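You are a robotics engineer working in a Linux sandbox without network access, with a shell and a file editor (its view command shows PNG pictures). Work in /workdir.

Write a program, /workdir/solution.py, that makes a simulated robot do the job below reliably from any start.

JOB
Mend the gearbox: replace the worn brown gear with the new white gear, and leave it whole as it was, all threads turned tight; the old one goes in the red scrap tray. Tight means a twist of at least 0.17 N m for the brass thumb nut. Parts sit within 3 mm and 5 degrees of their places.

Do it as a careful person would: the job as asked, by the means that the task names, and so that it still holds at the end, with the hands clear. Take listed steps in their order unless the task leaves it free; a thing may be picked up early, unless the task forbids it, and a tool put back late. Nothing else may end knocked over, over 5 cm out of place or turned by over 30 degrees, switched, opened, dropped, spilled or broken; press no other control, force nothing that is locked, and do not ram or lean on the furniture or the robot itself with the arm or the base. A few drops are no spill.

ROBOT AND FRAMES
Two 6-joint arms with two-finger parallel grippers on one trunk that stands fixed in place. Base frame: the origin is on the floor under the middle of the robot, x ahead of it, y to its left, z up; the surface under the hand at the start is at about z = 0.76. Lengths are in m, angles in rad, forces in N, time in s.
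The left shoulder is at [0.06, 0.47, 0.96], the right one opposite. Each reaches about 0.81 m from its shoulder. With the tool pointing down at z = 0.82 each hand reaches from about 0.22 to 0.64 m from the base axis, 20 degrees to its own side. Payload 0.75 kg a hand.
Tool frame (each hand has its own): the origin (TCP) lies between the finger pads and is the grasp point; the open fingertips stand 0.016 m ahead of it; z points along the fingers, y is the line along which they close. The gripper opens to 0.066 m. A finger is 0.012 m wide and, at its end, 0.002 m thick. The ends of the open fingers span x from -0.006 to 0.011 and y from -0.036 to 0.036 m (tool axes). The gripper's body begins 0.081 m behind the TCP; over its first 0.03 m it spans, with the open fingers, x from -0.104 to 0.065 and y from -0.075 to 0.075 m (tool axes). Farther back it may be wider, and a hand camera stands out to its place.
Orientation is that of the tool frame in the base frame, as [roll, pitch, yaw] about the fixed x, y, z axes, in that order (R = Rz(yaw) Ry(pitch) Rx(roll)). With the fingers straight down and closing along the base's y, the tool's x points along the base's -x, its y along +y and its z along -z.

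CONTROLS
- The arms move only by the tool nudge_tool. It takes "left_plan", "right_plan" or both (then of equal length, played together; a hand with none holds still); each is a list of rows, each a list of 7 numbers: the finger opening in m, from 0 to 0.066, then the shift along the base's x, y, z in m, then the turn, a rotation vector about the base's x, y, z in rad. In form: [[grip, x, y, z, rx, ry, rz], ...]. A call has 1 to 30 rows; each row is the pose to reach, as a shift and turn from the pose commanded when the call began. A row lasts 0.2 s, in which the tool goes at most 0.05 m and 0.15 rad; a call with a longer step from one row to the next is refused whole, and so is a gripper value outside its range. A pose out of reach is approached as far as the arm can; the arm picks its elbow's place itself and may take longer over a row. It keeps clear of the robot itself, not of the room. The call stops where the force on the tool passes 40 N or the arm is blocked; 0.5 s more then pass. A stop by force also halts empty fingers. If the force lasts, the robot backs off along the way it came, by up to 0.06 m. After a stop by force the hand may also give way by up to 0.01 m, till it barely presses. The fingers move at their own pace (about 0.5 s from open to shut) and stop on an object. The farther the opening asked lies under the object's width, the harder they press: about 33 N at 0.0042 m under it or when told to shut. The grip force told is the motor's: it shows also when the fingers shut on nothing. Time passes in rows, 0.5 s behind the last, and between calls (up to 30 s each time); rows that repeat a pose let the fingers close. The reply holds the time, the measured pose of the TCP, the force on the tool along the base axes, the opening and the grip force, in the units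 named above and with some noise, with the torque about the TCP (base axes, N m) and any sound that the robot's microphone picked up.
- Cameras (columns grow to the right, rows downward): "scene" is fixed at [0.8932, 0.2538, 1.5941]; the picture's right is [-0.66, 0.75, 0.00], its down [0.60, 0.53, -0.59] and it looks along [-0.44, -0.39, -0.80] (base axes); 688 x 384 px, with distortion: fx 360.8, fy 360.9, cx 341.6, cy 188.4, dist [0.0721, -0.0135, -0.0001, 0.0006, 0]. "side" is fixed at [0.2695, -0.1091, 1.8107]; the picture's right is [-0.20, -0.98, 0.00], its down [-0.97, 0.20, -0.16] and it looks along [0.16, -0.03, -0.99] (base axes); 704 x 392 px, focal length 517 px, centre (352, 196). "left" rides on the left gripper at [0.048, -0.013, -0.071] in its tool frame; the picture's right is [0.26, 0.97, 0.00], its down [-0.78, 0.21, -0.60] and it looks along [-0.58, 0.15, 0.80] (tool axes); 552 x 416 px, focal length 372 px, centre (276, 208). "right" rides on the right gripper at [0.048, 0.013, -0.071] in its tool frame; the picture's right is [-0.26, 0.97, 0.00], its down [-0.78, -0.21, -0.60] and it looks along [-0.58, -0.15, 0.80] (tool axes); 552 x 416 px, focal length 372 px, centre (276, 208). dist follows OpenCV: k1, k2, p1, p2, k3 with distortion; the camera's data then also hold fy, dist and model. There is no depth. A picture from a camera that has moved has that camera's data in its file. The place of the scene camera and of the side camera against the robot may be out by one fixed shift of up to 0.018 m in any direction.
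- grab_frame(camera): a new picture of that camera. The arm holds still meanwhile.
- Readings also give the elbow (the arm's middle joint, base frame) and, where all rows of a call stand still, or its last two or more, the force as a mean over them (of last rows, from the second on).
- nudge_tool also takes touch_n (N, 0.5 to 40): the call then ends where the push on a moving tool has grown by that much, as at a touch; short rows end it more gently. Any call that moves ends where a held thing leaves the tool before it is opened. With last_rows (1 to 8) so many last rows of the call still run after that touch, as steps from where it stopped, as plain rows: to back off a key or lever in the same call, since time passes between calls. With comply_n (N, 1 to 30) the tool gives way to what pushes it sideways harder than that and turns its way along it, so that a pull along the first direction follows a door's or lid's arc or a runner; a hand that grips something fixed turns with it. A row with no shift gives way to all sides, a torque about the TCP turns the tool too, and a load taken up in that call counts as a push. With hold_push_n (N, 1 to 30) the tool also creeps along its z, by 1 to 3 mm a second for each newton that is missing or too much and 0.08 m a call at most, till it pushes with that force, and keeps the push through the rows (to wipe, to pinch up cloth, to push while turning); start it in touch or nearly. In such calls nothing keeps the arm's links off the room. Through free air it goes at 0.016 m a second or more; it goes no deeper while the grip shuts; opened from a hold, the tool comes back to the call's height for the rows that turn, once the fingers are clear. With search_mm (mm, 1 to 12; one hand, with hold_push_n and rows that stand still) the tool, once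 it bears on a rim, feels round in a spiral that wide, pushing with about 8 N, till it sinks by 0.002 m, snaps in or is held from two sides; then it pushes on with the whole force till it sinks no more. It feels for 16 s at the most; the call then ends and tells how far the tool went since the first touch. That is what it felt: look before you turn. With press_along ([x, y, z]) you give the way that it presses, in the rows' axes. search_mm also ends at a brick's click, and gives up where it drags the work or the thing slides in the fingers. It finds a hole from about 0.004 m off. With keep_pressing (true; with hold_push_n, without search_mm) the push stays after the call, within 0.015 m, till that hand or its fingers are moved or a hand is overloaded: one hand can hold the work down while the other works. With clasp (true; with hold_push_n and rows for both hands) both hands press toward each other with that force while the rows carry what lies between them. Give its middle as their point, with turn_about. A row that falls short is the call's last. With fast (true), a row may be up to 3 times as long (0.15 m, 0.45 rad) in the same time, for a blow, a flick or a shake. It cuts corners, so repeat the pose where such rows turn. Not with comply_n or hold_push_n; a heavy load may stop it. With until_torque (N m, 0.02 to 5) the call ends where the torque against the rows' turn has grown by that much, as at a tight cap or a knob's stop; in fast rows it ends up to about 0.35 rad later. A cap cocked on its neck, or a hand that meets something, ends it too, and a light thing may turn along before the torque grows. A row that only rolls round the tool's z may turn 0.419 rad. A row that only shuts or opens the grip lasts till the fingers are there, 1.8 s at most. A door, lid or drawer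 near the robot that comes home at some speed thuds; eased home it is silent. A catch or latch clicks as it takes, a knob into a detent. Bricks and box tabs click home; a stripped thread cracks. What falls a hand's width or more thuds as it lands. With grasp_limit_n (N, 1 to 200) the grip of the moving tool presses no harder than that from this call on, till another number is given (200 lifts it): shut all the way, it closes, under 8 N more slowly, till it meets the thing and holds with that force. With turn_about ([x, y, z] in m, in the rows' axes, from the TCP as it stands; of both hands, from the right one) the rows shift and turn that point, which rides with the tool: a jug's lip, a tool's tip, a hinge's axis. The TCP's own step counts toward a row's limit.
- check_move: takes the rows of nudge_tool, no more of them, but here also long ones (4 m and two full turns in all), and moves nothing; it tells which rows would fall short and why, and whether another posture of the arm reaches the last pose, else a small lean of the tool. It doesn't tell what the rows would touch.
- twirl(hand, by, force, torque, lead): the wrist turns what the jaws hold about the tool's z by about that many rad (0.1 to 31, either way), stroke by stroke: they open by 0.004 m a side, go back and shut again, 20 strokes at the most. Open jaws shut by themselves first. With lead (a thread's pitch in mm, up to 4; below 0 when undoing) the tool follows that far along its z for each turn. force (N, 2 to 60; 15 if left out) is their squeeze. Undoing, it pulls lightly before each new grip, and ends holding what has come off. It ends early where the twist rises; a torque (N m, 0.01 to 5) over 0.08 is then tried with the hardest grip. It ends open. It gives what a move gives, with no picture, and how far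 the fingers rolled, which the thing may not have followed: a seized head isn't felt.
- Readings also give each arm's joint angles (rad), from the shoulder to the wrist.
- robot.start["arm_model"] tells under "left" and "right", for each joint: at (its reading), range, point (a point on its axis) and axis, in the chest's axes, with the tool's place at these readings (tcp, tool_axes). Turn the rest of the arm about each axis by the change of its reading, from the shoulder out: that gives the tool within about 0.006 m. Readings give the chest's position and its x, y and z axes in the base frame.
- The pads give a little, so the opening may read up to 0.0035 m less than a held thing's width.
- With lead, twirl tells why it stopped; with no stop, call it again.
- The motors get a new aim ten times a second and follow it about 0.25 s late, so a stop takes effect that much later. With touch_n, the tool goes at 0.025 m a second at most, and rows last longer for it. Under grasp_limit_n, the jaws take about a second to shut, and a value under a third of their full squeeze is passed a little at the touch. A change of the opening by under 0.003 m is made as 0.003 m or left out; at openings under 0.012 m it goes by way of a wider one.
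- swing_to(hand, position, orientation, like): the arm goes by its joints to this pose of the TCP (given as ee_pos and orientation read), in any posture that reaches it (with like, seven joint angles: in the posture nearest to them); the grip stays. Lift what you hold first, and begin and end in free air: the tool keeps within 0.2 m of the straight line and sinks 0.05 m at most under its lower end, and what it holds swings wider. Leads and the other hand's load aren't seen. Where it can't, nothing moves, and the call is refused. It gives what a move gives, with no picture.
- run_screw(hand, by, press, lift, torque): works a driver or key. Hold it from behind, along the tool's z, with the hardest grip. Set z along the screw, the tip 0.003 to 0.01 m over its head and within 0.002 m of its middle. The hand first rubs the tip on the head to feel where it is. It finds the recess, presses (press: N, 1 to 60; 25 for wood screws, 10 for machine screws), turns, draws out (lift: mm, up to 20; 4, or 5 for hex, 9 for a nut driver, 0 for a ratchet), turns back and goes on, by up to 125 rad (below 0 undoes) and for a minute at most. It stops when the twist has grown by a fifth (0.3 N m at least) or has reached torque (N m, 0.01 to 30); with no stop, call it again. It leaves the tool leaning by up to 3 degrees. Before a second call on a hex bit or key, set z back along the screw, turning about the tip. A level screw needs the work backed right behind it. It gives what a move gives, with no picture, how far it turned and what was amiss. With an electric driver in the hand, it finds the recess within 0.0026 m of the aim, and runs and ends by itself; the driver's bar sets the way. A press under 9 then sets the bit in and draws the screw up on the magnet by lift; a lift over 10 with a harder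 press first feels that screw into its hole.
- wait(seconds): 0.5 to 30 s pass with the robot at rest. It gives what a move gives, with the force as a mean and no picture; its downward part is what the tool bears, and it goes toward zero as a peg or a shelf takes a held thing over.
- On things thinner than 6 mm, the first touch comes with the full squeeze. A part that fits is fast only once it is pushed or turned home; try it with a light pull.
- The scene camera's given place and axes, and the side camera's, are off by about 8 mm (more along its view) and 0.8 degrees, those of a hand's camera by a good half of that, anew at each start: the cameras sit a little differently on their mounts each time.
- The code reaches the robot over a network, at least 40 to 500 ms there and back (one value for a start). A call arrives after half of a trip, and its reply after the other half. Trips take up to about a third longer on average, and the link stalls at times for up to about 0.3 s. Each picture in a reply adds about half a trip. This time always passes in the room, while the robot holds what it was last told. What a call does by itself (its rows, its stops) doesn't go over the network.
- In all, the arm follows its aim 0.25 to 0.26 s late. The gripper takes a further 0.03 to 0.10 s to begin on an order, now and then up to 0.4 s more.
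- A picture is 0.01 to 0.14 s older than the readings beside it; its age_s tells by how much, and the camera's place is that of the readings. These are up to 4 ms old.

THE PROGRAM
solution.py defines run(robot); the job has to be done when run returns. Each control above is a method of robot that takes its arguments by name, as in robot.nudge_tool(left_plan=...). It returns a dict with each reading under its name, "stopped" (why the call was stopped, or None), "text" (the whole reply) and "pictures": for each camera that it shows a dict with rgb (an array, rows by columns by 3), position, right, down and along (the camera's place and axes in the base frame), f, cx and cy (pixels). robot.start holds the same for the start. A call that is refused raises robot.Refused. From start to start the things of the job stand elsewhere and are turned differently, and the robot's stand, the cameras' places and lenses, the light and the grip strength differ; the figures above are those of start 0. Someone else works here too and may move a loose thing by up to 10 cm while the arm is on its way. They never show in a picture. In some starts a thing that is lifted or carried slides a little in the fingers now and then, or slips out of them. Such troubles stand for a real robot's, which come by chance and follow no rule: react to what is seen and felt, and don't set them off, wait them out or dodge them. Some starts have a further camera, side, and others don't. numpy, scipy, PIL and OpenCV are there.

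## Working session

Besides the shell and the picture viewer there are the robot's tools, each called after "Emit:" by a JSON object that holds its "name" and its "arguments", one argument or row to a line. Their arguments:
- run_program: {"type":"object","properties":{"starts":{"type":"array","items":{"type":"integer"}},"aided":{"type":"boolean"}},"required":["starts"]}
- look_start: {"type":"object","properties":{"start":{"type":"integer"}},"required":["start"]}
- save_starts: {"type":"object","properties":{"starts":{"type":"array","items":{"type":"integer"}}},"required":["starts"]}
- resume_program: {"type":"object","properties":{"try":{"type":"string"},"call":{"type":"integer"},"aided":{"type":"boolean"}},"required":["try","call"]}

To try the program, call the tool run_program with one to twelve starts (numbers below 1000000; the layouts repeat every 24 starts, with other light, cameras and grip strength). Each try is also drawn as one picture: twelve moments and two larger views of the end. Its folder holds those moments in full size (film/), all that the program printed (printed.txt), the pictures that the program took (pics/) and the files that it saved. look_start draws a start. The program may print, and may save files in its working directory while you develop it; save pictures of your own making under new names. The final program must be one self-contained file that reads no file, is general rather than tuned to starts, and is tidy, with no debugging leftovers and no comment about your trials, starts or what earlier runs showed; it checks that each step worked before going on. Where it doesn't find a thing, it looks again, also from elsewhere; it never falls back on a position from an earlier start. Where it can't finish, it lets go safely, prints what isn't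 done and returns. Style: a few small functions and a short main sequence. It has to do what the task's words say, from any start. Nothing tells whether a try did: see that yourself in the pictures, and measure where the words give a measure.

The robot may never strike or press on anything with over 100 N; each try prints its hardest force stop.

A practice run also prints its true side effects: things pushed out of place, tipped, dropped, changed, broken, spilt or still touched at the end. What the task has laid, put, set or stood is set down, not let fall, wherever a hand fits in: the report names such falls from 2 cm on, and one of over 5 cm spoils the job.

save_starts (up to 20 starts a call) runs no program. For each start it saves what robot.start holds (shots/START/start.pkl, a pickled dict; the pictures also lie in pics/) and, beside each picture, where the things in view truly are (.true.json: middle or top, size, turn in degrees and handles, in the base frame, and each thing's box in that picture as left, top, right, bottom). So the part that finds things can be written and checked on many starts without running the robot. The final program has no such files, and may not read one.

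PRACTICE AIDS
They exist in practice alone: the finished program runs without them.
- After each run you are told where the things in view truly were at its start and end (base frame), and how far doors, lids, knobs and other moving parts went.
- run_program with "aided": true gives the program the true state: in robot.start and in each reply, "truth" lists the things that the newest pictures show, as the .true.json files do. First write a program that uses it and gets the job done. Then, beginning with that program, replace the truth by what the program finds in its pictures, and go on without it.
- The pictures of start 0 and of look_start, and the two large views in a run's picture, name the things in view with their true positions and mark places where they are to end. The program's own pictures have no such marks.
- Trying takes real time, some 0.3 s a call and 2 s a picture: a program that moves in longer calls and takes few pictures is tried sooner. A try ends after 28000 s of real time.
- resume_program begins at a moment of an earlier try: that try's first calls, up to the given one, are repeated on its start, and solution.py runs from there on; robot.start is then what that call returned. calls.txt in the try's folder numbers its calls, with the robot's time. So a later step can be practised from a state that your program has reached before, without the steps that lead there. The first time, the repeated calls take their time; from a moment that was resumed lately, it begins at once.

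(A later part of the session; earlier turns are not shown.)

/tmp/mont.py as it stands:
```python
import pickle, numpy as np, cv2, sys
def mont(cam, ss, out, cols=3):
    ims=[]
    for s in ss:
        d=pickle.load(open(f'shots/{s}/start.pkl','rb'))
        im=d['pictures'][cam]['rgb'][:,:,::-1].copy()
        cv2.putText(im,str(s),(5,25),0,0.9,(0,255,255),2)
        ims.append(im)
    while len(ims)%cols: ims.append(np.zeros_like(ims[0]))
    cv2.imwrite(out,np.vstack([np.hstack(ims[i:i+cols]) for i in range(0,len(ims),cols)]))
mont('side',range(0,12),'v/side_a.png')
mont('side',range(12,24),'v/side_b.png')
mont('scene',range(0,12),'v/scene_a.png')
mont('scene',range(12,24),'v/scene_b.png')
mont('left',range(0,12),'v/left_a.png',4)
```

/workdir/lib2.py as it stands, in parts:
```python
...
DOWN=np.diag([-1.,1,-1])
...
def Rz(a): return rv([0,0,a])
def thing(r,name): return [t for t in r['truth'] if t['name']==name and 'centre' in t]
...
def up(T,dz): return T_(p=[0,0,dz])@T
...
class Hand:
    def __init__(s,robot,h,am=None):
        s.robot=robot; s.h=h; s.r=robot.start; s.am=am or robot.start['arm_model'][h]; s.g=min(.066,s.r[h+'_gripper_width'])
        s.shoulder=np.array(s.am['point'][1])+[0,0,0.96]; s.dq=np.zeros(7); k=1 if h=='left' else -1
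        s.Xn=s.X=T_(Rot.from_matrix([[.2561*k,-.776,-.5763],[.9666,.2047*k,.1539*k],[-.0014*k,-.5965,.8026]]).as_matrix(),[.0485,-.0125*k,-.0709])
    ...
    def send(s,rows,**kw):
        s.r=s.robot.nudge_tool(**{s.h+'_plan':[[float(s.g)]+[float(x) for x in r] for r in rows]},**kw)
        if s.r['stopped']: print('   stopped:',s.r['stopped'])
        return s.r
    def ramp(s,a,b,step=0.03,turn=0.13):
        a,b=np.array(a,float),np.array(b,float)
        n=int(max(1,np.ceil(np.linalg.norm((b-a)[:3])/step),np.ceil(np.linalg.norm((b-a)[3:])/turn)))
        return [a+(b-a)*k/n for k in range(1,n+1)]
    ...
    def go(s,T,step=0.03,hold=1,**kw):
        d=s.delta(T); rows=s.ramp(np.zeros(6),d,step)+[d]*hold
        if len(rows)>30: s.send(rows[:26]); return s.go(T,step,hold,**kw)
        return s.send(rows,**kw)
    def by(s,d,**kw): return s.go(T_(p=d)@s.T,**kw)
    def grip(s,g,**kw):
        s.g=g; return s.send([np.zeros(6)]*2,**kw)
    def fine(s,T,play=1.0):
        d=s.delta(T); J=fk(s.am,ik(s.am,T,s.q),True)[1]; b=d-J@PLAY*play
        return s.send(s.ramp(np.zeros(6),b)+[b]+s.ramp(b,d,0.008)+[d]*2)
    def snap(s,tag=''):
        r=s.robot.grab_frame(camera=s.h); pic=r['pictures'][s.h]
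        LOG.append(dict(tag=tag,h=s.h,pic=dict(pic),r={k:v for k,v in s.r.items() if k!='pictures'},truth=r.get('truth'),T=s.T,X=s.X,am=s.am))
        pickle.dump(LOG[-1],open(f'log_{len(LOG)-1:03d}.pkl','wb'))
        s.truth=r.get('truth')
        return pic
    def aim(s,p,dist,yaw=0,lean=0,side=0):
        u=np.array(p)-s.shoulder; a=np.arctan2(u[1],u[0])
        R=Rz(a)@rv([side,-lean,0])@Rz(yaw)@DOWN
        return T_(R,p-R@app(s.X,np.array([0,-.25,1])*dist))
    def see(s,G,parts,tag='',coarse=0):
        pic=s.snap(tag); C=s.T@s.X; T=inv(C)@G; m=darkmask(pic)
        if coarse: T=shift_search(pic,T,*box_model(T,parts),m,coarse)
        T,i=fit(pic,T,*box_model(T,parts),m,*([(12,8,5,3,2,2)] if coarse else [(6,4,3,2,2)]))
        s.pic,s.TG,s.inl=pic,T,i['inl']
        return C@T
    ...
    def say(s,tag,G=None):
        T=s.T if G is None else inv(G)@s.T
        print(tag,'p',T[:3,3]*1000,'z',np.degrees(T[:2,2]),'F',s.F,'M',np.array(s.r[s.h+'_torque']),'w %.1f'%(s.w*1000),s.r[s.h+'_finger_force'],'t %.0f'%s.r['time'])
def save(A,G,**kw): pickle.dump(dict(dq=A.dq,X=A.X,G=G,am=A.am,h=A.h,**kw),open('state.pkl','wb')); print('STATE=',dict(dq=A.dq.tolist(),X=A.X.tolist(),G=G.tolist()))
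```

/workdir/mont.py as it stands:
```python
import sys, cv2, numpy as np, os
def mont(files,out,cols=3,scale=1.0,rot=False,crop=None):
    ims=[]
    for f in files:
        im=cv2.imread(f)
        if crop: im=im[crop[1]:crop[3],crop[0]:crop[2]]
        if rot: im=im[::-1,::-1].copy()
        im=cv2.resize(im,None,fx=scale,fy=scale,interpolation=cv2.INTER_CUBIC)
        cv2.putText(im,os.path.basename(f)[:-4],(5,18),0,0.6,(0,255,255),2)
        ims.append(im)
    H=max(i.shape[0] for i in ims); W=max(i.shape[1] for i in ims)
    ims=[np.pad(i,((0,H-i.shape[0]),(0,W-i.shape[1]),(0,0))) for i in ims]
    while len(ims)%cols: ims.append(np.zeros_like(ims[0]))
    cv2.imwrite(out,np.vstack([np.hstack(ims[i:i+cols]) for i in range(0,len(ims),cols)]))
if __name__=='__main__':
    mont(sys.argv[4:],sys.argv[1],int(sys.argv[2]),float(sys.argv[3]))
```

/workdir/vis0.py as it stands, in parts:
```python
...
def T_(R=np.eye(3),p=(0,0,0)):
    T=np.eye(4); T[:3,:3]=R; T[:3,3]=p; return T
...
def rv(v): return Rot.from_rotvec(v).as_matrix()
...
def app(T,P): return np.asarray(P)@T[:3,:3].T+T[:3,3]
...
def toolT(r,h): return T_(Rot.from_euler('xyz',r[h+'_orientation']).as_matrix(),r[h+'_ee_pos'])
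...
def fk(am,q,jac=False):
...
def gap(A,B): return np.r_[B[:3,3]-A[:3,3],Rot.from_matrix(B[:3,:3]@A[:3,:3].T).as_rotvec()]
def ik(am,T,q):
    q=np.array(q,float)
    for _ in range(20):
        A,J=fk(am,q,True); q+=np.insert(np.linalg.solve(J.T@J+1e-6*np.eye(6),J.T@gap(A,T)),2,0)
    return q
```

View /workdir/v/a.png

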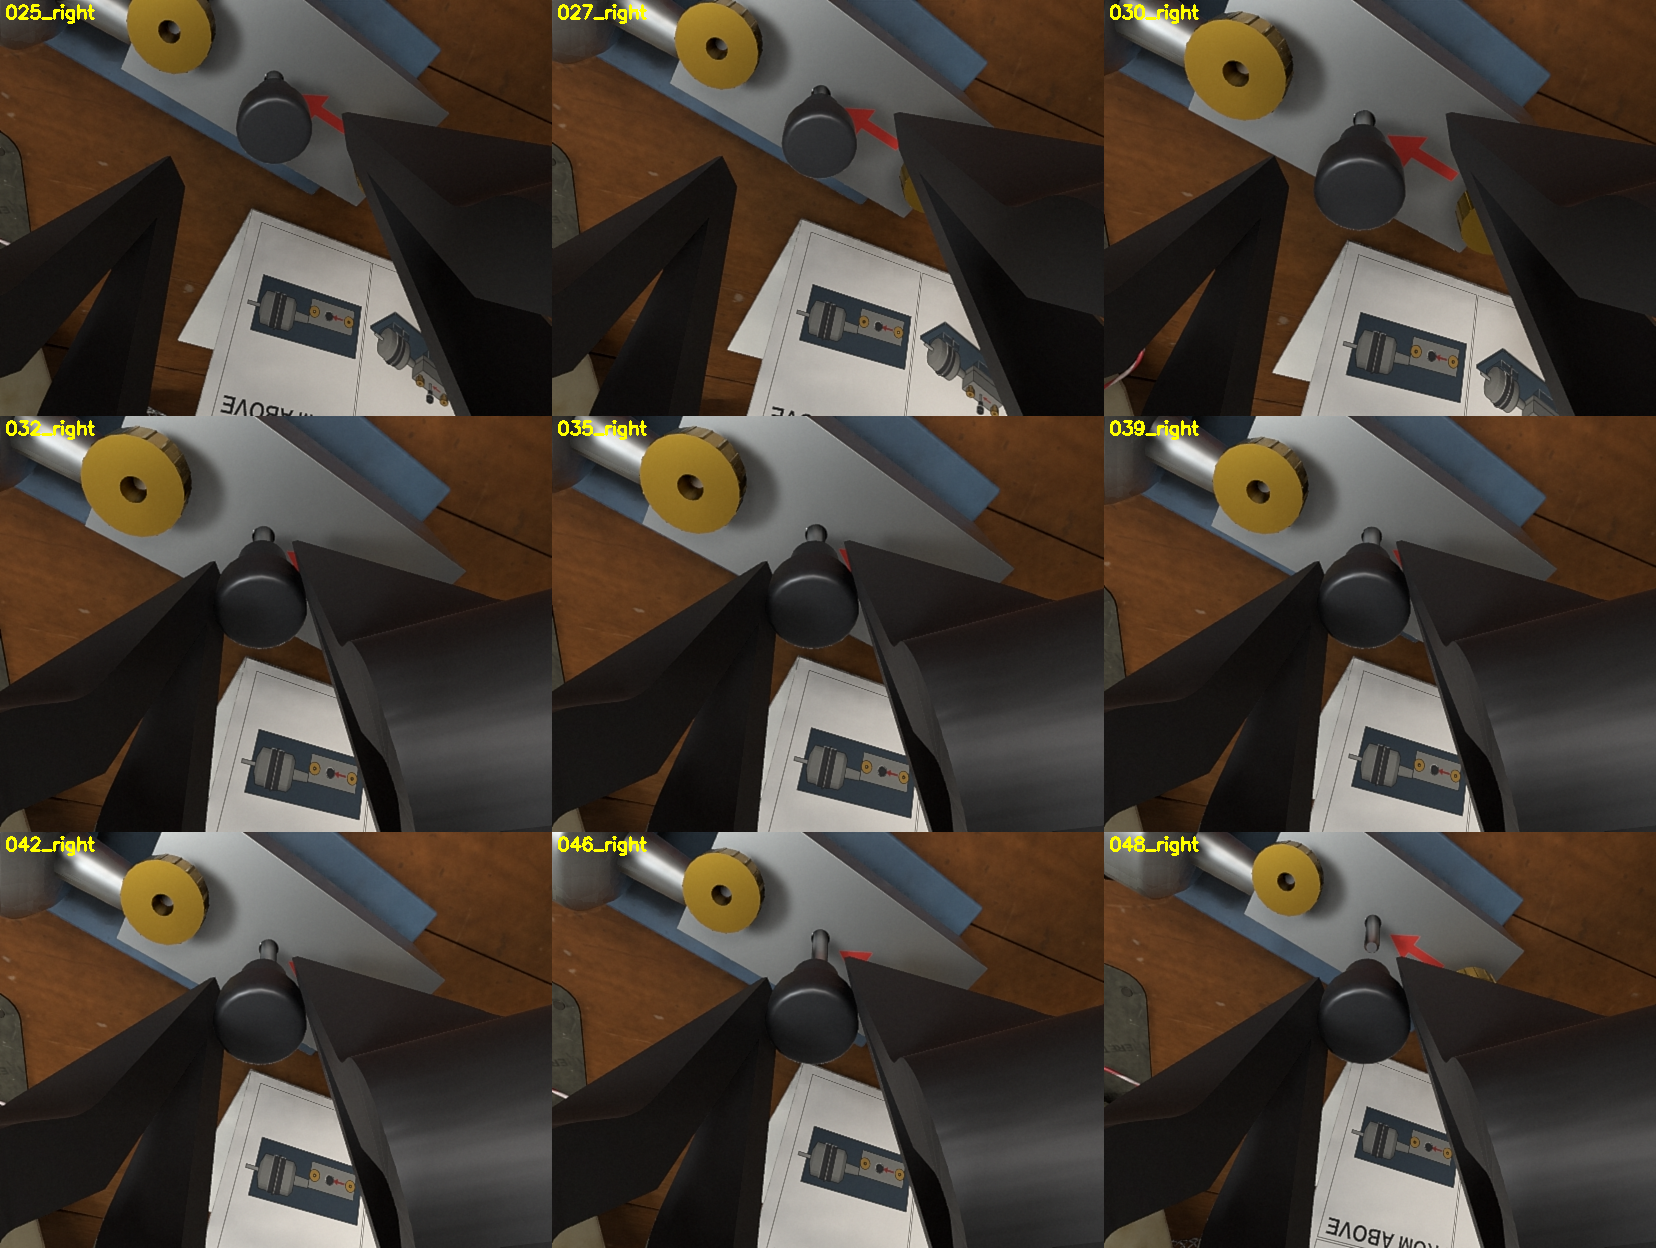

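```bash
cd /workdir; cat > build.py <<'EOF'
import sys,pickle,numpy as np
src=open('vis0.py').read()+open('lib2.py').read()
if len(sys.argv)>1:
    import base64
    src+='\nimport base64\nST=pickle.loads(base64.b64decode(%r))\n'%base64.b64encode(open(f'runs/{sys.argv[1]}/state.pkl','rb').read())
    src+='''def restore(robot):
    A=Hand(robot,ST['h'],ST['am']); A.dq,A.X=ST['dq'],ST['X']
    if A.r[A.h+'_finger_force']>5: A.g=0
    return A,ST['G']
'''
open('solution.py','w').write(src+open('exp.py').read())
EOF
sed -i "s/; print('STATE=',dict(dq=A.dq.tolist(),X=A.X.tolist(),G=G.tolist()))//" lib2.py
cat >> lib2.py <<'EOF'
def facing(A,p,yaw=0):
    u=np.array(p)-A.shoulder; return T_(Rz(np.arctan2(u[1],u[0])+yaw)@DOWN,p)
def put(A,xy,z,high=0.96,w=0.045,yaw=0):
    T=facing(A,[*xy,z],yaw); A.go(T_(A.T[:3,:3],[*A.T[:2,3],high])); A.go(up(T,high-z)); A.go(up(T,.025)); A.fine(up(T,.015)); A.say('over')
    A.go(up(T,-.01),step=.004,touch_n=5); A.say('touch %.1f'%(z*1000)); A.snap('put'); T=A.T
    A.grip(w); A.say('open'); A.snap('open'); A.by([0,0,.05]); A.snap('left'); A.go(up(T,high-z))
    return T
EOF
cat > exp.py <<'EOF'
def run(robot):
    A,G=restore(robot); parts={'cover',('nut',1),('nut',-1)}
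    put(A,(.36,-.42),.76+.027)
    A.go(A.aim(G[:3,3],.17)); G=A.see(G,parts,'box',30)
    A.go(A.aim(G[:3,3],.17,lean=.5,side=.3)); A.see(G,parts,'box',30)
    A.g=.04
    K=lambda z:facing(A,app(G,[.046,0,z]))
    A.go(K(.07))
    for k in range(3):
        A.fine(K(.05)); G=A.see(G,parts,'hover'); A.say('hover',G)
    A.go(K(.021),step=.005); A.say('down',G); G2=A.see(G,parts,'down'); A.say('down',G2); save(A,G)
    for k in range(5):
        A.r=robot.twirl(hand=A.h,by=-6.28,lead=-1.0,force=30); print(A.r['text'][-500:] if k==0 else '',A.r['stopped'],{k:v for k,v in A.r.items() if not k.startswith(('left','right','chest','text','pictures','truth'))}); A.say('twirl',G); A.snap('twirl'); print(thing(dict(truth=A.truth),'brass thumb nut'))
        if A.r[A.h+'_finger_force']>3: break
EOF
python build.py 007_start2
```

```text
(no output)
```

Emit:
{"name": "resume_program", "arguments": {
  "try": "007_start2",
  "call": 39,
  "aided": true
}}

```text
start 2: the program ran to its end; ended at 132 s after 26 calls; force stops 0; side effects: gearbox nut is still touched; picture: runs/008_start2/film.png
truly, at the start (base frame, m): motor on its service plate middle [0.488, -0.214, 0.818], turned -102.0 degrees; new white gear middle [0.37, 0.162, 0.779], turned 35.0 degrees; gearbox cover middle [0.487, -0.147, 0.831], turned -102.0 degrees; brass thumb nut middle [0.496, -0.102, 0.855], turned -102.0 degrees; brass thumb nut middle [0.477, -0.192, 0.855], turned -102.0 degrees; pull knob middle [0.485, -0.155, 0.877], turned -102.0 degrees; red scrap tray top [0.323, -0.223, 0.764], turned -98.0 degrees; red scrap tray middle [0.323, -0.223, 0.774], turned -98.0 degrees; service board middle [0.408, 0.227, 0.768], turned -84.0 degrees
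truly, at the end (base frame, m): motor on its service plate middle [0.488, -0.214, 0.818], turned -102.0 degrees; new white gear middle [0.37, 0.162, 0.779], turned 35.0 degrees; clutch collar middle [0.485, -0.155, 0.835], turned -102.0 degrees; gearbox cover middle [0.486, -0.147, 0.831], turned -102.0 degrees; brass thumb nut middle [0.496, -0.102, 0.855], turned -102.0 degrees; brass thumb nut middle [0.477, -0.192, 0.856], turned 23.0 degrees; pull knob middle [0.355, -0.421, 0.773], turned -129.0 degrees; red scrap tray top [0.323, -0.223, 0.764], turned -98.0 degrees; red scrap tray middle [0.323, -0.223, 0.774], turned -98.0 degrees; red motor lead middle [0.755, -0.297, 0.832]; taped splice middle [0.714, -0.407, 0.765], turned -90.0 degrees; leaflet middle [0.717, 0.079, 0.893], turned -94.0 degrees; fan head middle [0.819, -0.304, 0.861], turned to 0.1 degrees (shut 0.0, open 35.0); upper loop-side guard clip middle [0.783, -0.174, 1.06], turned to 80.0 degrees (shut 0.0, open 80.0); yellow swing lead middle [0.797, -0.427, 0.773]; service board middle [0.408, 0.227, 0.768], turned -84.0 degrees
truly, parts that move: test block lid turns from 0 (shut) to 100 (open) degrees: -0 at the start, -0 to -0 on the way, -0 at the end; upper loop-side guard clip turns from 0 (shut) to 80 (open) degrees: 80 at the start, 80 to 80 on the way, 80 at the end; fan head turns from 0 (shut) to 35 (open) degrees: 0.1 at the start, 0.1 to 0.1 on the way, 0.1 at the end; fan rotor turns from 0 (shut) to 360 (open) degrees: -0.1 at the start, -0.1 to -0.1 on the way, -0.1 at the end
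over p [ 360.09 -422.16  801.67] z [ 0.17 -0.1 ] F [ 1.  -0.8  2.1] M [ 0.   -0.05  0.03] w 20.3 33.1 t 66
   stopped: stopped in row 7 (right hand): the force on the tool changed by as much as was asked; the commanded pose now lies on the row's line, as far along as the tool got
touch 787.0 p [ 361.15 -420.16  785.35] z [ 0.4  -0.08] F [1.7 0.6 0.3] M [ 0.05 -0.05  0.06] w 20.3 33.3 t 68
open p [ 360.74 -420.92  785.42] z [ 0.21 -0.28] F [ 0.3 -0.5 -0.5] M [ 0.09 -0.08  0.07] w 45.2 0.0 t 69
hover p [43.17  2.65 55.08] z [-0.34  0.67] F [2.  0.6 4.1] M [-0.07  0.1   0.13] w 40.3 0.1 t 82
hover p [46.21  0.99 49.68] z [-0.11 -0.03] F [ 1.6 -0.6  3.7] M [0.01 0.04 0.12] w 40.3 0.0 t 85
hover p [46.55 -0.93 49.48] z [0.38 0.02] F [-1.1 -1.4  2.6] M [ 0.08 -0.08  0.13] w 40.3 0.0 t 87
down p [44.57  0.68 22.2 ] z [0.39 0.03] F [1.4 0.7 4.1] M [-0.02  0.11  0.11] w 40.3 0.0 t 89
down p [44.58  0.46 21.76] z [0.49 0.14] F [1.4 0.7 4.1] M [-0.02  0.11  0.11] w 40.3 0.0 t 89
9, 0.48, 1.2612]
right_ee_pos: [0.4782, -0.197, 0.8656]
right_orientation: [3.117, 0.054, 0.506]
right_force: [3.7, 1.9, 1.3]
right_torque: [0.22, 0.24, -0.13]
right_gripper_width: 0.0238
right_finger_force: 33.1
right_joint angles: [0.586, 0.642, 0.0, 1.267, -0.021, 1.286, -3.056]
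right_elbow: [0.249, -0.3442, 1.1649]
chest position: [-0.0001, 0.0, 0.96]
chest axes: [[1.0, 0.0, 0.0], [0.0, 1.0, 0.0], [0.0, 0.0, 1.0]]
fingers rolled: -2.251
strokes: 6
stopped: the arm has no room for the strokes the arm has no room for the strokes {'stopped': 'the arm has no room for the strokes', 'time': 131.5, 'fingers rolled': -2.251, 'strokes': 6}
twirl p [45.46  0.62 21.48] z [ 1.17 -0.35] F [3.7 1.9 1.3] M [ 0.22  0.24 -0.13] w 23.8 33.1 t 132
[{'name': 'brass thumb nut', 'centre': [0.496, -0.102, 0.855], 'size': [0.025, 0.025, 0.019], 'yaw': -102.0, 'tilt': 0, 'foot_top_z': [0.846, 0.865]}, {'name': 'brass thumb nut', 'centre': [0.477, -0.192, 0.856], 'size': [0.025, 0.025, 0.019], 'yaw': 23.0, 'tilt': 0, 'foot_top_z': [0.846, 0.865]}]
```

```bash
cd /workdir; cat runs/008_start2/calls.txt | tail -8 | cut -c1-250; python mont.py v/a.png 3 1.0 $(ls runs/008_start2/pics/*right.png | tail -10 | sed '6,7d'); ls runs/008_start2 runs/008_start2/pics
```

```text
58 84.6 s nudge_tool
59 84.7 s grab_frame
60 87.0 s nudge_tool
61 87.2 s grab_frame
62 89.3 s nudge_tool
63 89.4 s grab_frame
64 131.5 s twirl
65 131.6 s grab_frame
runs/008_start2:
calls.txt
film
film.png
log_000.pkl
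log_001.pkl
log_002.pkl
log_003.pkl
log_004.pkl
log_005.pkl
log_006.pkl
log_007.pkl
log_008.pkl
log_009.pkl
pics
printed.txt
solution.py
state.pkl

runs/008_start2/pics:
056_right.json
056_right.png
058_right.json
058_right.png
060_right.json
060_right.png
064_right.json
064_right.png
066_right.json
066_right.png
070_right.json
070_right.png
072_right.json
072_right.png
074_right.json
074_right.png
077_right.json
077_right.png
080_right.json
080_right.png
```

View /workdir/v/a.png

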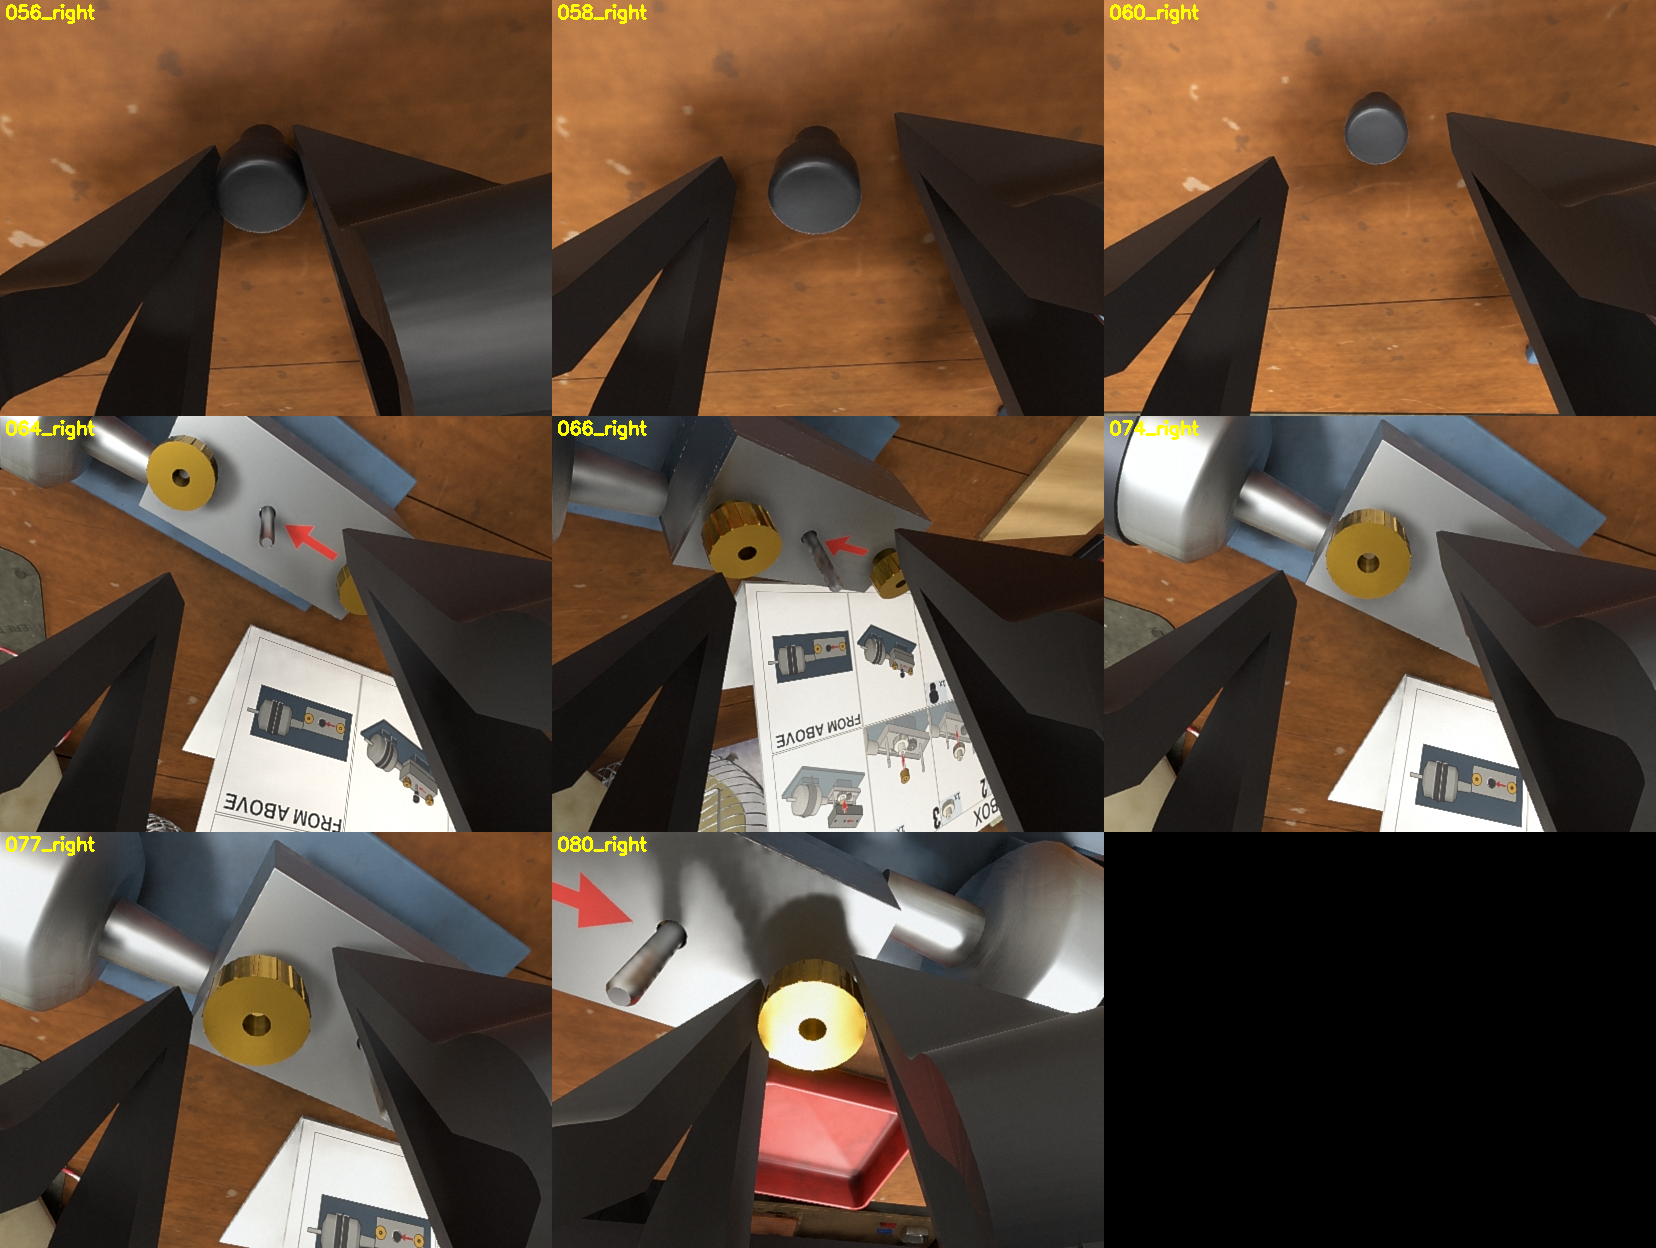

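```bash
cd /workdir; python - <<'EOF'
s=open('lib2.py').read()
s=s.replace("""        if s.r['stopped']: print('   stopped:',s.r['stopped'])
""","""        if s.r['stopped']: print('   stopped:',s.r['stopped'][:110])
        s.axis=rv(np.array(rows[-1])[3:])@s.axis
""")
s=s.replace("s.dq=np.zeros(7);","s.dq=np.zeros(7); s.axis=np.array([0,0,-1.]);")
s=s.replace("    def by(s,d,**kw)","""    def swing(s,T):
        q=ik(s.am,T,s.q)-s.dq; C=fk(s.am,q)
        s.r=s.robot.swing_to(hand=s.h,position=C[:3,3].tolist(),orientation=Rot.from_matrix(C[:3,:3]).as_euler('xyz').tolist(),like=q.tolist()); s.axis=C[:3,2]
        if s.r['stopped']: print('   stopped:',s.r['stopped'])
    def roll(s,a,dz=0,step=.4,**kw):
        n=int(np.ceil(abs(a)/step)); d=np.r_[0,0,dz,s.axis*a]
        return s.send([d*k/n for k in range(1,n+1)]+[d],**kw)
    def by(s,d,**kw)""")
open('lib2.py','w').write(s)
EOF
cat > exp.py <<'EOF'
def nut(A): return [(t['centre'],t['yaw'],t['tilt']) for t in thing(dict(truth=A.truth),'brass thumb nut') if t['centre'][1]<-.15]
def run(robot):
    A,G=restore(robot); parts={'cover',('nut',1),('nut',-1)}
    A.g=.036
    K=lambda z:facing(A,app(G,[.046,0,z]))
    A.swing(K(.06)); A.say('swung',G); print(A.axis,toolT(A.r,A.h)[:3,2])
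    for k in range(3):
        A.fine(K(.045)); G=A.see(G,parts,'hover'); A.say('hover',G)
    A.go(K(.021),step=.005); A.say('down',G); G2=A.see(G,parts,'down'); A.say('down',G2); save(A,G)
    for k in range(6):
        A.roll(2.8-A.q[6]); A.say('back',G); print(A.q)
        A.grip(0); A.say('grip',G)
        for j in range(4):
            A.roll(-1.4); A.say('turn',G); A.snap('turn'); print('    ',A.q[6],nut(A))
        A.grip(.036); A.say('open',G)
        if k==2: break
EOF
python build.py 008_start2
```

```text
(no output)
```

Emit:
{"name": "resume_program", "arguments": {
  "try": "008_start2",
  "call": 58,
  "aided": true
}}

```text
start 2: the program ran to its end; ended at 134 s after 42 calls; force stops 0; side effects: gearbox cover is still touched; picture: runs/009_start2/film.png
truly, at the start (base frame, m): motor on its service plate middle [0.488, -0.214, 0.818], turned -102.0 degrees; new white gear middle [0.37, 0.162, 0.779], turned 35.0 degrees; gearbox cover middle [0.487, -0.147, 0.831], turned -102.0 degrees; brass thumb nut middle [0.496, -0.102, 0.855], turned -102.0 degrees; brass thumb nut middle [0.477, -0.192, 0.855], turned -102.0 degrees; pull knob middle [0.485, -0.155, 0.877], turned -102.0 degrees; red scrap tray top [0.323, -0.223, 0.764], turned -98.0 degrees; red scrap tray middle [0.323, -0.223, 0.774], turned -98.0 degrees; service board middle [0.408, 0.227, 0.768], turned -84.0 degrees
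truly, at the end (base frame, m): motor on its service plate middle [0.488, -0.214, 0.818], turned -102.0 degrees; new white gear middle [0.37, 0.162, 0.779], turned 35.0 degrees; gearbox cover middle [0.486, -0.147, 0.831], turned -102.0 degrees; brass thumb nut middle [0.496, -0.102, 0.855], turned -102.0 degrees; brass thumb nut middle [0.477, -0.192, 0.858], turned 134.0 degrees; pull knob middle [0.355, -0.421, 0.773], turned -129.0 degrees; red scrap tray top [0.323, -0.223, 0.764], turned -98.0 degrees; red scrap tray middle [0.323, -0.223, 0.774], turned -98.0 degrees; red motor lead middle [0.755, -0.297, 0.832]; taped splice middle [0.714, -0.407, 0.765], turned -90.0 degrees; leaflet middle [0.717, 0.079, 0.893], turned -94.0 degrees; fan head middle [0.819, -0.304, 0.861], turned to 0.1 degrees (shut 0.0, open 35.0); upper loop-side guard clip middle [0.783, -0.174, 1.06], turned to 80.0 degrees (shut 0.0, open 80.0); yellow swing lead middle [0.797, -0.427, 0.773]; service board middle [0.408, 0.227, 0.768], turned -84.0 degrees; test block lid middle [0.573, 0.45, 0.79], turned to -0.0 degrees (shut 0.0, open 100.0)
truly, parts that move: upper loop-side guard clip turns from 0 (shut) to 80 (open) degrees: 80 at the start, 80 to 80 on the way, 80 at the end; fan head turns from 0 (shut) to 35 (open) degrees: 0.1 at the start, 0.1 to 0.1 on the way, 0.1 at the end; test block lid turns from 0 (shut) to 100 (open) degrees: -0 at the start, -0 to -0 on the way, -0 at the end; fan rotor turns from 0 (shut) to 360 (open) degrees: -0.1 at the start, -0.1 to -0.1 on the way, -0.1 at the end
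 M [-0.11  0.23 -0.17] w 23.8 32.6 t 100
     1.41 [([0.477, -0.192, 0.856], -23.0, 0)]
turn p [45.13  1.19 19.57] z [0.01 0.21] F [-1.1 -1.4  0.4] M [ 0.21 -0.12 -0.15] w 23.8 33.2 t 102
     0.016 [([0.477, -0.192, 0.856], 57.0, 0)]
turn p [44.88 -0.29 19.53] z [ 0.02 -0.04] F [2.  1.2 2.8] M [-0.04  0.25 -0.17] w 23.8 32.5 t 104
     -1.391 [([0.477, -0.192, 0.856], 138.0, 0)]
turn p [45.99 -0.19 19.8 ] z [ 0.31 -0.06] F [-0.6 -1.3  3. ] M [ 0.01 -0.19 -0.12] w 23.8 33.1 t 106
     -2.787 [([0.477, -0.192, 0.856], -142.0, 0)]
open p [46.18 -0.47 18.61] z [ 0.32 -0.06] F [4.2 2.  2.3] M [-0.06  0.11 -0.12] w 35.7 0.0 t 107
back p [45.96 -1.64 17.97] z [ 0.36 -0.19] F [ 0.  -1.   2.1] M [ 0.   -0.07  0.12] w 35.7 0.1 t 111
[ 0.58  0.63  0.    1.29 -0.01  1.26  2.79]
grip p [47.04 -0.08 17.6 ] z [ 0.38 -0.14] F [1.3 0.2 2.2] M [-0.04  0.04  0.12] w 23.2 33.2 t 112
turn p [46.55  1.37 17.95] z [0.11 0.14] F [5.9 2.9 1.6] M [-0.09  0.23 -0.18] w 23.2 33.2 t 114
     1.401 [([0.477, -0.192, 0.857], -64.0, 0)]
turn p [44.83  1.23 18.38] z [-0.14  0.24] F [-2.4 -2.7 -0.3] M [ 0.12 -0.19 -0.15] w 23.2 32.9 t 116
     0.0 [([0.477, -0.192, 0.857], 17.0, 0)]
turn p [44.54 -0.4  18.43] z [-0.06 -0.08] F [1.7 0.9 2.1] M [ 0.14 -0.02 -0.16] w 23.2 32.8 t 117
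     -1.401 [([0.477, -0.192, 0.857], 97.0, 0)]
turn p [46.32 -0.65 18.68] z [ 0.43 -0.24] F [-1.6 -1.7  0.8] M [ 0.15 -0.17 -0.15] w 23.2 33.3 t 119
     -2.8 [([0.477, -0.192, 0.857], 177.0, 0)]
open p [46.22 -1.17 17.98] z [ 0.43 -0.24] F [3.8 2.2 1.6] M [-0.01  0.08 -0.09] w 36.2 0.2 t 120
back p [43.85 -4.27 17.54] z [ 0.42 -0.34] F [-0.5 -0.3  2.2] M [ 0.03 -0.12  0.14] w 36.2 0.0 t 124
[ 0.59  0.63  0.    1.29 -0.01  1.26  2.79]
grip p [46.75 -0.35 17.08] z [ 0.43 -0.05] F [ 0.6 -0.8  0.4] M [ 0.04 -0.31  0.06] w 22.6 33.3 t 126
turn p [46.73  1.39 17.33] z [0.19 0.14] F [4.7 2.1 0.3] M [-0.09  0.15 -0.21] w 22.6 33.0 t 127
     1.407 [([0.477, -0.192, 0.857], -107.0, 0)]
turn p [44.71  1.18 17.77] z [-0.15  0.23] F [-0.9 -1.4  0.7] M [ 0.16 -0.15 -0.18] w 22.6 33.6 t 129
     0.002 [([0.477, -0.192, 0.858], -27.0, 0)]
turn p [44.44 -0.48 17.94] z [-0.06 -0.08] F [1.7 0.3 0. ] M [ 0.04  0.04 -0.13] w 22.3 33.0 t 131
     -1.401 [([0.477, -0.192, 0.858], 54.0, 0)]
turn p [45.97 -0.91 17.98] z [ 0.43 -0.24] F [9.1 5.1 4.8] M [-0.02  0.11 -0.17] w 22.3 32.6 t 133
     -2.8 [([0.477, -0.192, 0.858], 134.0, 0)]
open p [45.99 -1.04 17.77] z [ 0.43 -0.24] F [-1.2  0.3  0.2] M [ 0.11 -0.06 -0.09] w 36.5 0.1 t 134
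```

```bash
cd /workdir; head -14 runs/009_start2/printed.txt; python mont.py v/a.png 3 1.0 $(ls runs/009_start2/pics/*right.png | tail -6)
```

```text
swung p [49.66 -2.43 50.34] z [ 0.91 -1.18] F [-7.5 -6.3 -1. ] M [ 0.05 -0.06  0.05] w 40.3 0.1 t 85
[-0.03 -0.03 -1.  ] [-0.05 -0.04 -1.  ]
hover p [45.87  3.4  50.03] z [0.06 0.94] F [1.4 0.9 3.1] M [-0.11  0.1   0.11] w 36.2 0.0 t 88
hover p [44.83 -0.07 45.26] z [-0.06  0.06] F [ 2.3 -0.3  2.5] M [0.03 0.13 0.11] w 36.2 0.0 t 90
hover p [46.33 -0.28 44.58] z [0.36 0.22] F [1.9 0.6 4.1] M [-0.05  0.13  0.07] w 36.2 0.0 t 93
down p [45.29 -1.19 21.08] z [ 0.3  -0.27] F [-0.7 -1.1  2.4] M [0.01 0.   0.07] w 36.2 0.0 t 95
down p [45.31 -1.23 20.78] z [ 0.39 -0.17] F [-0.7 -1.1  2.4] M [0.01 0.   0.07] w 36.2 0.0 t 95
back p [45.36 -1.06 19.1 ] z [ 0.31 -0.14] F [3.2 2.2 3.3] M [0.01 0.12 0.11] w 36.2 0.0 t 98
[ 0.58  0.63  0.    1.29 -0.01  1.26  2.8 ]
grip p [46.56  0.11 18.9 ] z [ 0.41 -0.07] F [-4.1 -3.1  1. ] M [ 0.05 -0.18  0.17] w 23.8 33.1 t 99
turn p [46.36  1.25 19.25] z [0.15 0.08] F [5.9 3.4 3.5] M [-0.11  0.23 -0.17] w 23.8 32.6 t 100
     1.41 [([0.477, -0.192, 0.856], -23.0, 0)]
turn p [45.13  1.19 19.57] z [0.01 0.21] F [-1.1 -1.4  0.4] M [ 0.21 -0.12 -0.15] w 23.8 33.2 t 102
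     0.016 [([0.477, -0.192, 0.856], 57.0, 0)]
```

View /workdir/v/a.png

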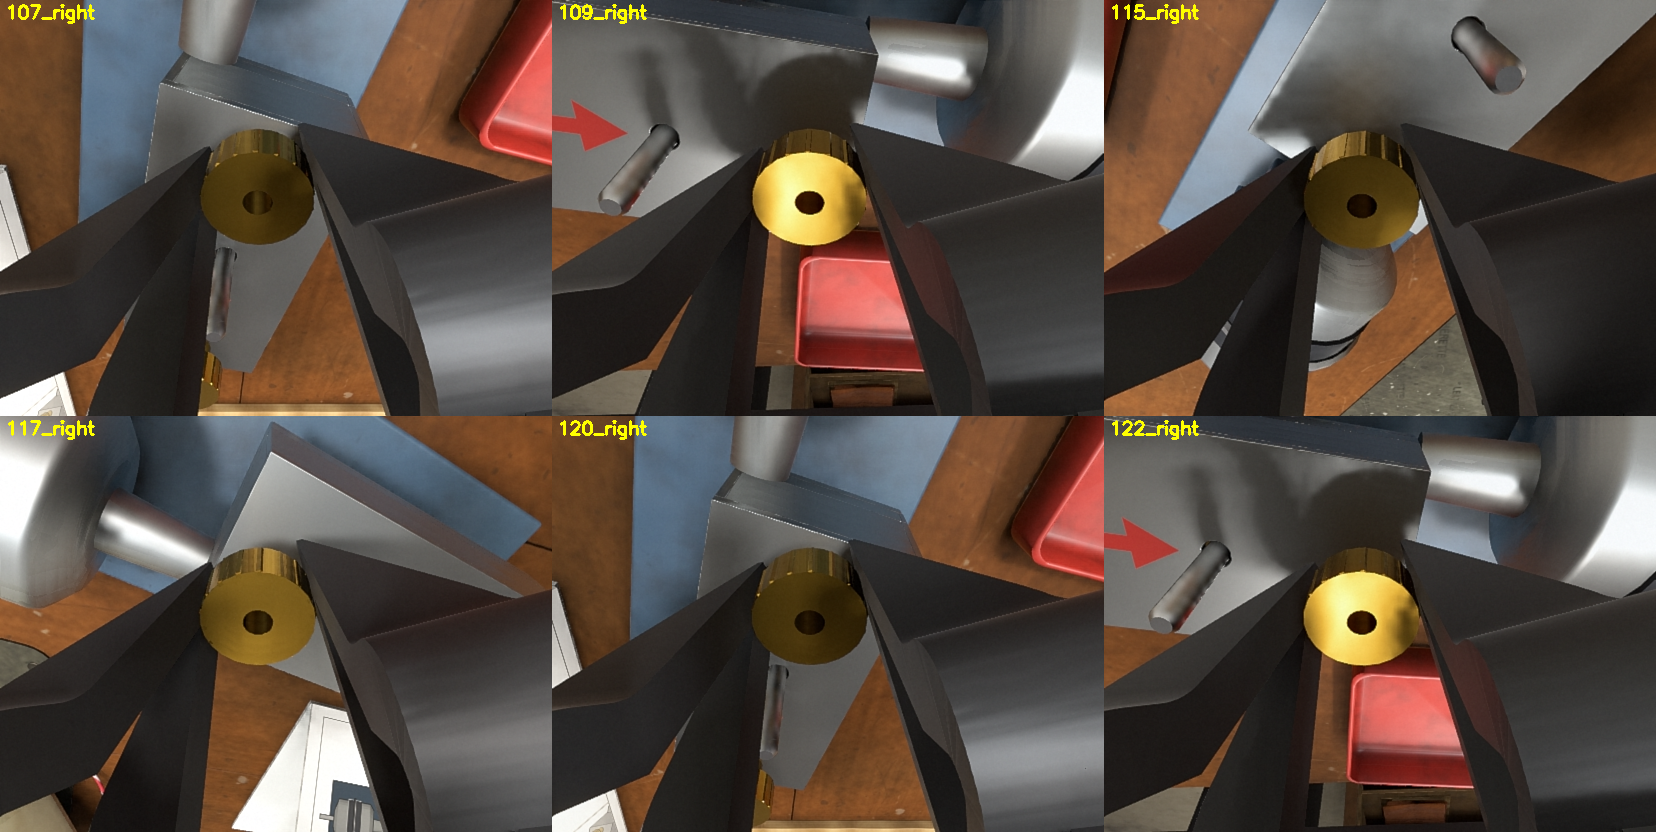

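```bash
cd /workdir; sed -i "s/dict(dq=A.dq,X=A.X,G=G,/dict(dq=A.dq,X=A.X,G=G,axis=A.axis,g=A.g,/" lib2.py; sed -i "s/    if A.r\[A.h+'_finger_force'\]>5: A.g=0/    A.axis=ST.get('axis',A.axis); A.g=ST.get('g',A.g)/" build.py
cat > exp.py <<'EOF'
def nut(A): return [(t['centre'],t['yaw'],t['tilt']) for t in thing(dict(truth=A.truth),'brass thumb nut') if t['centre'][1]<-.15]
def run(robot):
    A,G=restore(robot); parts={'cover',('nut',1),('nut',-1)}
    A.g=.036
    K=lambda z:facing(A,app(G,[.046,0,z]))
    A.swing(K(.06))
    for k in range(3):
        A.fine(K(.045)); G=A.see(G,parts,'hover')
    A.go(K(.025),step=.005); A.say('down',G)
    for k in range(16):
        A.roll(2.8-A.q[6]); A.say('back',G)
        A.grip(0); A.say('grip',G)
        A.roll(-5.6,.001); A.say('turn',G); z=A.T[2,3]
        A.send([[0,0,.008,0,0,0],[0,0,.016,0,0,0],[0,0,.016,0,0,0]]); A.say('pull',G); A.snap('pull'); print('    ',k,nut(A))
        if A.T[2,3]>z+.004: break
        A.send([[0,0,-.008,0,0,0],[0,0,-.016,0,0,0],[0,0,-.016,0,0,0]]); A.grip(.036)
    for k in range(3): A.by([0,0,.008]); A.snap('up'); A.say('up',G)
    save(A,G)
EOF
python build.py 008_start2
```

```text
(no output)
```

Emit:
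{"name": "resume_program", "arguments": {
  "try": "008_start2",
  "call": 58,
  "aided": true
}}

```text
start 2: the program ran to its end; ended at 155 s after 47 calls; force stops 0; side effects: none; picture: runs/010_start2/film.png
truly, at the start (base frame, m): motor on its service plate middle [0.488, -0.214, 0.818], turned -102.0 degrees; new white gear middle [0.37, 0.162, 0.779], turned 35.0 degrees; gearbox cover middle [0.487, -0.147, 0.831], turned -102.0 degrees; brass thumb nut middle [0.496, -0.102, 0.855], turned -102.0 degrees; brass thumb nut middle [0.477, -0.192, 0.855], turned -102.0 degrees; pull knob middle [0.485, -0.155, 0.877], turned -102.0 degrees; red scrap tray top [0.323, -0.223, 0.764], turned -98.0 degrees; red scrap tray middle [0.323, -0.223, 0.774], turned -98.0 degrees; service board middle [0.408, 0.227, 0.768], turned -84.0 degrees
truly, at the end (base frame, m): motor on its service plate middle [0.476, -0.215, 0.818], turned -96.0 degrees; new white gear middle [0.37, 0.162, 0.779], turned 35.0 degrees; gearbox cover middle [0.468, -0.149, 0.831], turned -96.0 degrees; brass thumb nut middle [0.473, -0.103, 0.855], turned -96.0 degrees; brass thumb nut middle [0.463, -0.194, 0.858], turned 63.0 degrees; pull knob middle [0.355, -0.421, 0.773], turned -129.0 degrees; red scrap tray top [0.323, -0.223, 0.764], turned -98.0 degrees; red scrap tray middle [0.323, -0.223, 0.774], turned -98.0 degrees; red motor lead middle [0.755, -0.297, 0.832]; leaflet middle [0.717, 0.079, 0.893], turned -94.0 degrees; upper loop-side guard clip middle [0.783, -0.174, 1.06], turned to 80.0 degrees (shut 0.0, open 80.0); taped splice middle [0.714, -0.407, 0.765], turned -90.0 degrees; fan head middle [0.819, -0.304, 0.861], turned to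 0.1 degrees (shut 0.0, open 35.0); service board middle [0.408, 0.227, 0.768], turned -84.0 degrees; test block lid middle [0.573, 0.45, 0.79], turned to -0.0 degrees (shut 0.0, open 100.0); yellow swing lead middle [0.797, -0.427, 0.773]
truly, parts that move: upper loop-side guard clip turns from 0 (shut) to 80 (open) degrees: 80 at the start, 80 to 80 on the way, 80 at the end; fan head turns from 0 (shut) to 35 (open) degrees: 0.1 at the start, 0.1 to 0.1 on the way, 0.1 at the end; test block lid turns from 0 (shut) to 100 (open) degrees: -0 at the start, -0 to -0 on the way, -0 at the end
 -0.2   0.02] w 23.8 32.7 t 98
turn p [46.21 -0.93 23.74] z [ 0.52 -0.25] F [2.2 1.1 3.3] M [ 0.19  0.   -0.18] w 23.8 32.6 t 102
pull p [46.83 -3.74 24.04] z [ 1.02 -0.89] F [ -4.3  -3.7 -14.9] M [ 0.17 -0.26 -0.09] w 23.8 32.4 t 103
     0 [([0.475, -0.193, 0.856], -142.0, 0)]
back p [45.55 -2.86 22.52] z [ 0.54 -0.53] F [1.3 0.6 1.7] M [-0.05  0.08  0.16] w 35.7 0.1 t 109
grip p [45.93 -1.67 22.44] z [ 0.47 -0.26] F [5.7 2.8 2.7] M [-0.07  0.13  0.13] w 23.2 33.0 t 110
turn p [46.21 -1.62 23.03] z [ 0.54 -0.22] F [1.1 0.3 1.7] M [-0.07 -0.13 -0.14] w 23.2 33.1 t 114
pull p [47.13 -5.23 23.39] z [ 1.16 -1.13] F [ -6.6  -3.5 -16.4] M [ 0.16 -0.25 -0.07] w 23.2 33.2 t 115
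     1 [([0.471, -0.193, 0.857], 177.0, 0)]
back p [45.16 -3.57 22.8 ] z [ 0.58 -0.57] F [-4.  -2.2  0.3] M [ 0.07 -0.07  0.13] w 36.2 0.0 t 122
grip p [44.82 -3.93 22.6 ] z [ 0.47 -0.65] F [3.7 2.9 3. ] M [-0.07  0.18  0.14] w 23.5 33.1 t 123
turn p [46.16 -2.75 22.81] z [ 0.66 -0.48] F [1.2 0.9 1.9] M [-0.3   0.03 -0.16] w 23.2 32.9 t 127
pull p [47.59 -7.06 23.32] z [ 1.48 -1.54] F [-10.   -5.2 -16.8] M [ 0.07 -0.22 -0.12] w 23.2 33.0 t 128
     2 [([0.467, -0.194, 0.858], 140.0, 0)]
back p [47.81 -2.08 22.47] z [ 0.98 -0.65] F [-0.7 -1.9 -0.6] M [-0.02  0.09  0.08] w 36.2 0.1 t 134
grip p [43.79 -6.97 22.52] z [ 0.95 -0.87] F [-3.6 -1.6 -0.4] M [ 0.02 -0.06  0.12] w 22.6 32.6 t 135
turn p [46.16 -3.89 22.09] z [ 0.86 -0.52] F [-5.5 -2.6  0.4] M [-0.23  0.06 -0.17] w 22.0 33.0 t 139
pull p [47.47 -7.43 23.02] z [ 1.63 -1.48] F [ -9.1  -5.3 -15.8] M [ 0.09 -0.27 -0.14] w 22.0 33.3 t 140
     3 [([0.463, -0.194, 0.859], -51.0, 0)]
back p [47.04 -4.2  21.86] z [ 0.95 -0.73] F [-2.1 -0.9 -0.3] M [-0.01  0.13  0.11] w 36.2 0.1 t 146
grip p [42.56 -9.47 21.92] z [ 0.88 -1.02] F [-9.  -5.4  0.4] M [ 0.09 -0.12  0.18] w 21.2 33.0 t 148
   stopped: stopped in row 6 (right hand): the held thing left the tool; the commanded pose is now the measured one
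turn p [ 31.25 -18.7   24.13] z [ 0.16 -1.24] F [ 0.8  0.6 -0.2] M [0.01 0.02 0.01] w 0.0 24.5 t 150
pull p [ 33.68 -21.4   28.73] z [ 1.2  -2.32] F [-0.7  0.5 -6.3] M [ 0.1  -0.09 -0.04] w 0.0 24.0 t 151
     4 [([0.463, -0.194, 0.858], 63.0, 0)]
up p [ 32.83 -20.64  36.83] z [ 1.09 -2.21] F [ 1.6  1.5 -4. ] M [ 0.09  0.   -0.03] w 0.0 24.2 t 152
up p [ 32.57 -20.6   44.82] z [ 1.2  -2.27] F [ 0.2  0.  -5.8] M [ 0.13 -0.05  0.01] w 0.0 24.3 t 154
up p [ 32.62 -20.7   53.21] z [ 1.2  -2.27] F [ 0.7 -0.2 -5.5] M [ 0.09 -0.03  0.  ] w 0.0 24.4 t 155
```

```bash
cd /workdir; cat > exp.py <<'EOF'
def run(robot):
    D=[]; rng=np.random.default_rng(0)
    for h,sg in (('right',-1),('left',1)):
        A=Hand(robot,h)
        for rad,z in ((.38,.85),(.5,.93),(.55,.93)):
            p=A.shoulder+[rad*.94,-sg*rad*.34,0]; p[2]=z+(.04 if rad<.4 else 0); T=facing(A,p); C=fk(A.am,ik(A.am,T,A.q)); A.swing(T)
            for k in range(16):
                Tn=T_(rv(rng.normal(size=3)*.02)@T[:3,:3],p+rng.uniform(-1,1,3)*[.015,.015,.02]); d=gap(C,Tn)
                A.send(A.ramp(np.zeros(6),d,.008)+[d]*2); C=Tn
                D.append(dict(h=h,C=C,r={k:v for k,v in A.r.items() if k.startswith(h) or k=='time'},am=A.am,kind='move'))
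                if k in (7,15):
                    for j in range(3):
                        A.r=robot.wait(seconds=5); D.append(dict(h=h,C=C,r={k:v for k,v in A.r.items() if k.startswith(h) or k=='time'},am=A.am,kind='wait'))
        A.go(T_(DOWN,[0.3,sg*0.42,1.1]))
    pickle.dump(D,open('stiff.pkl','wb'))
EOF
python build.py
```

```text
(no output)
```

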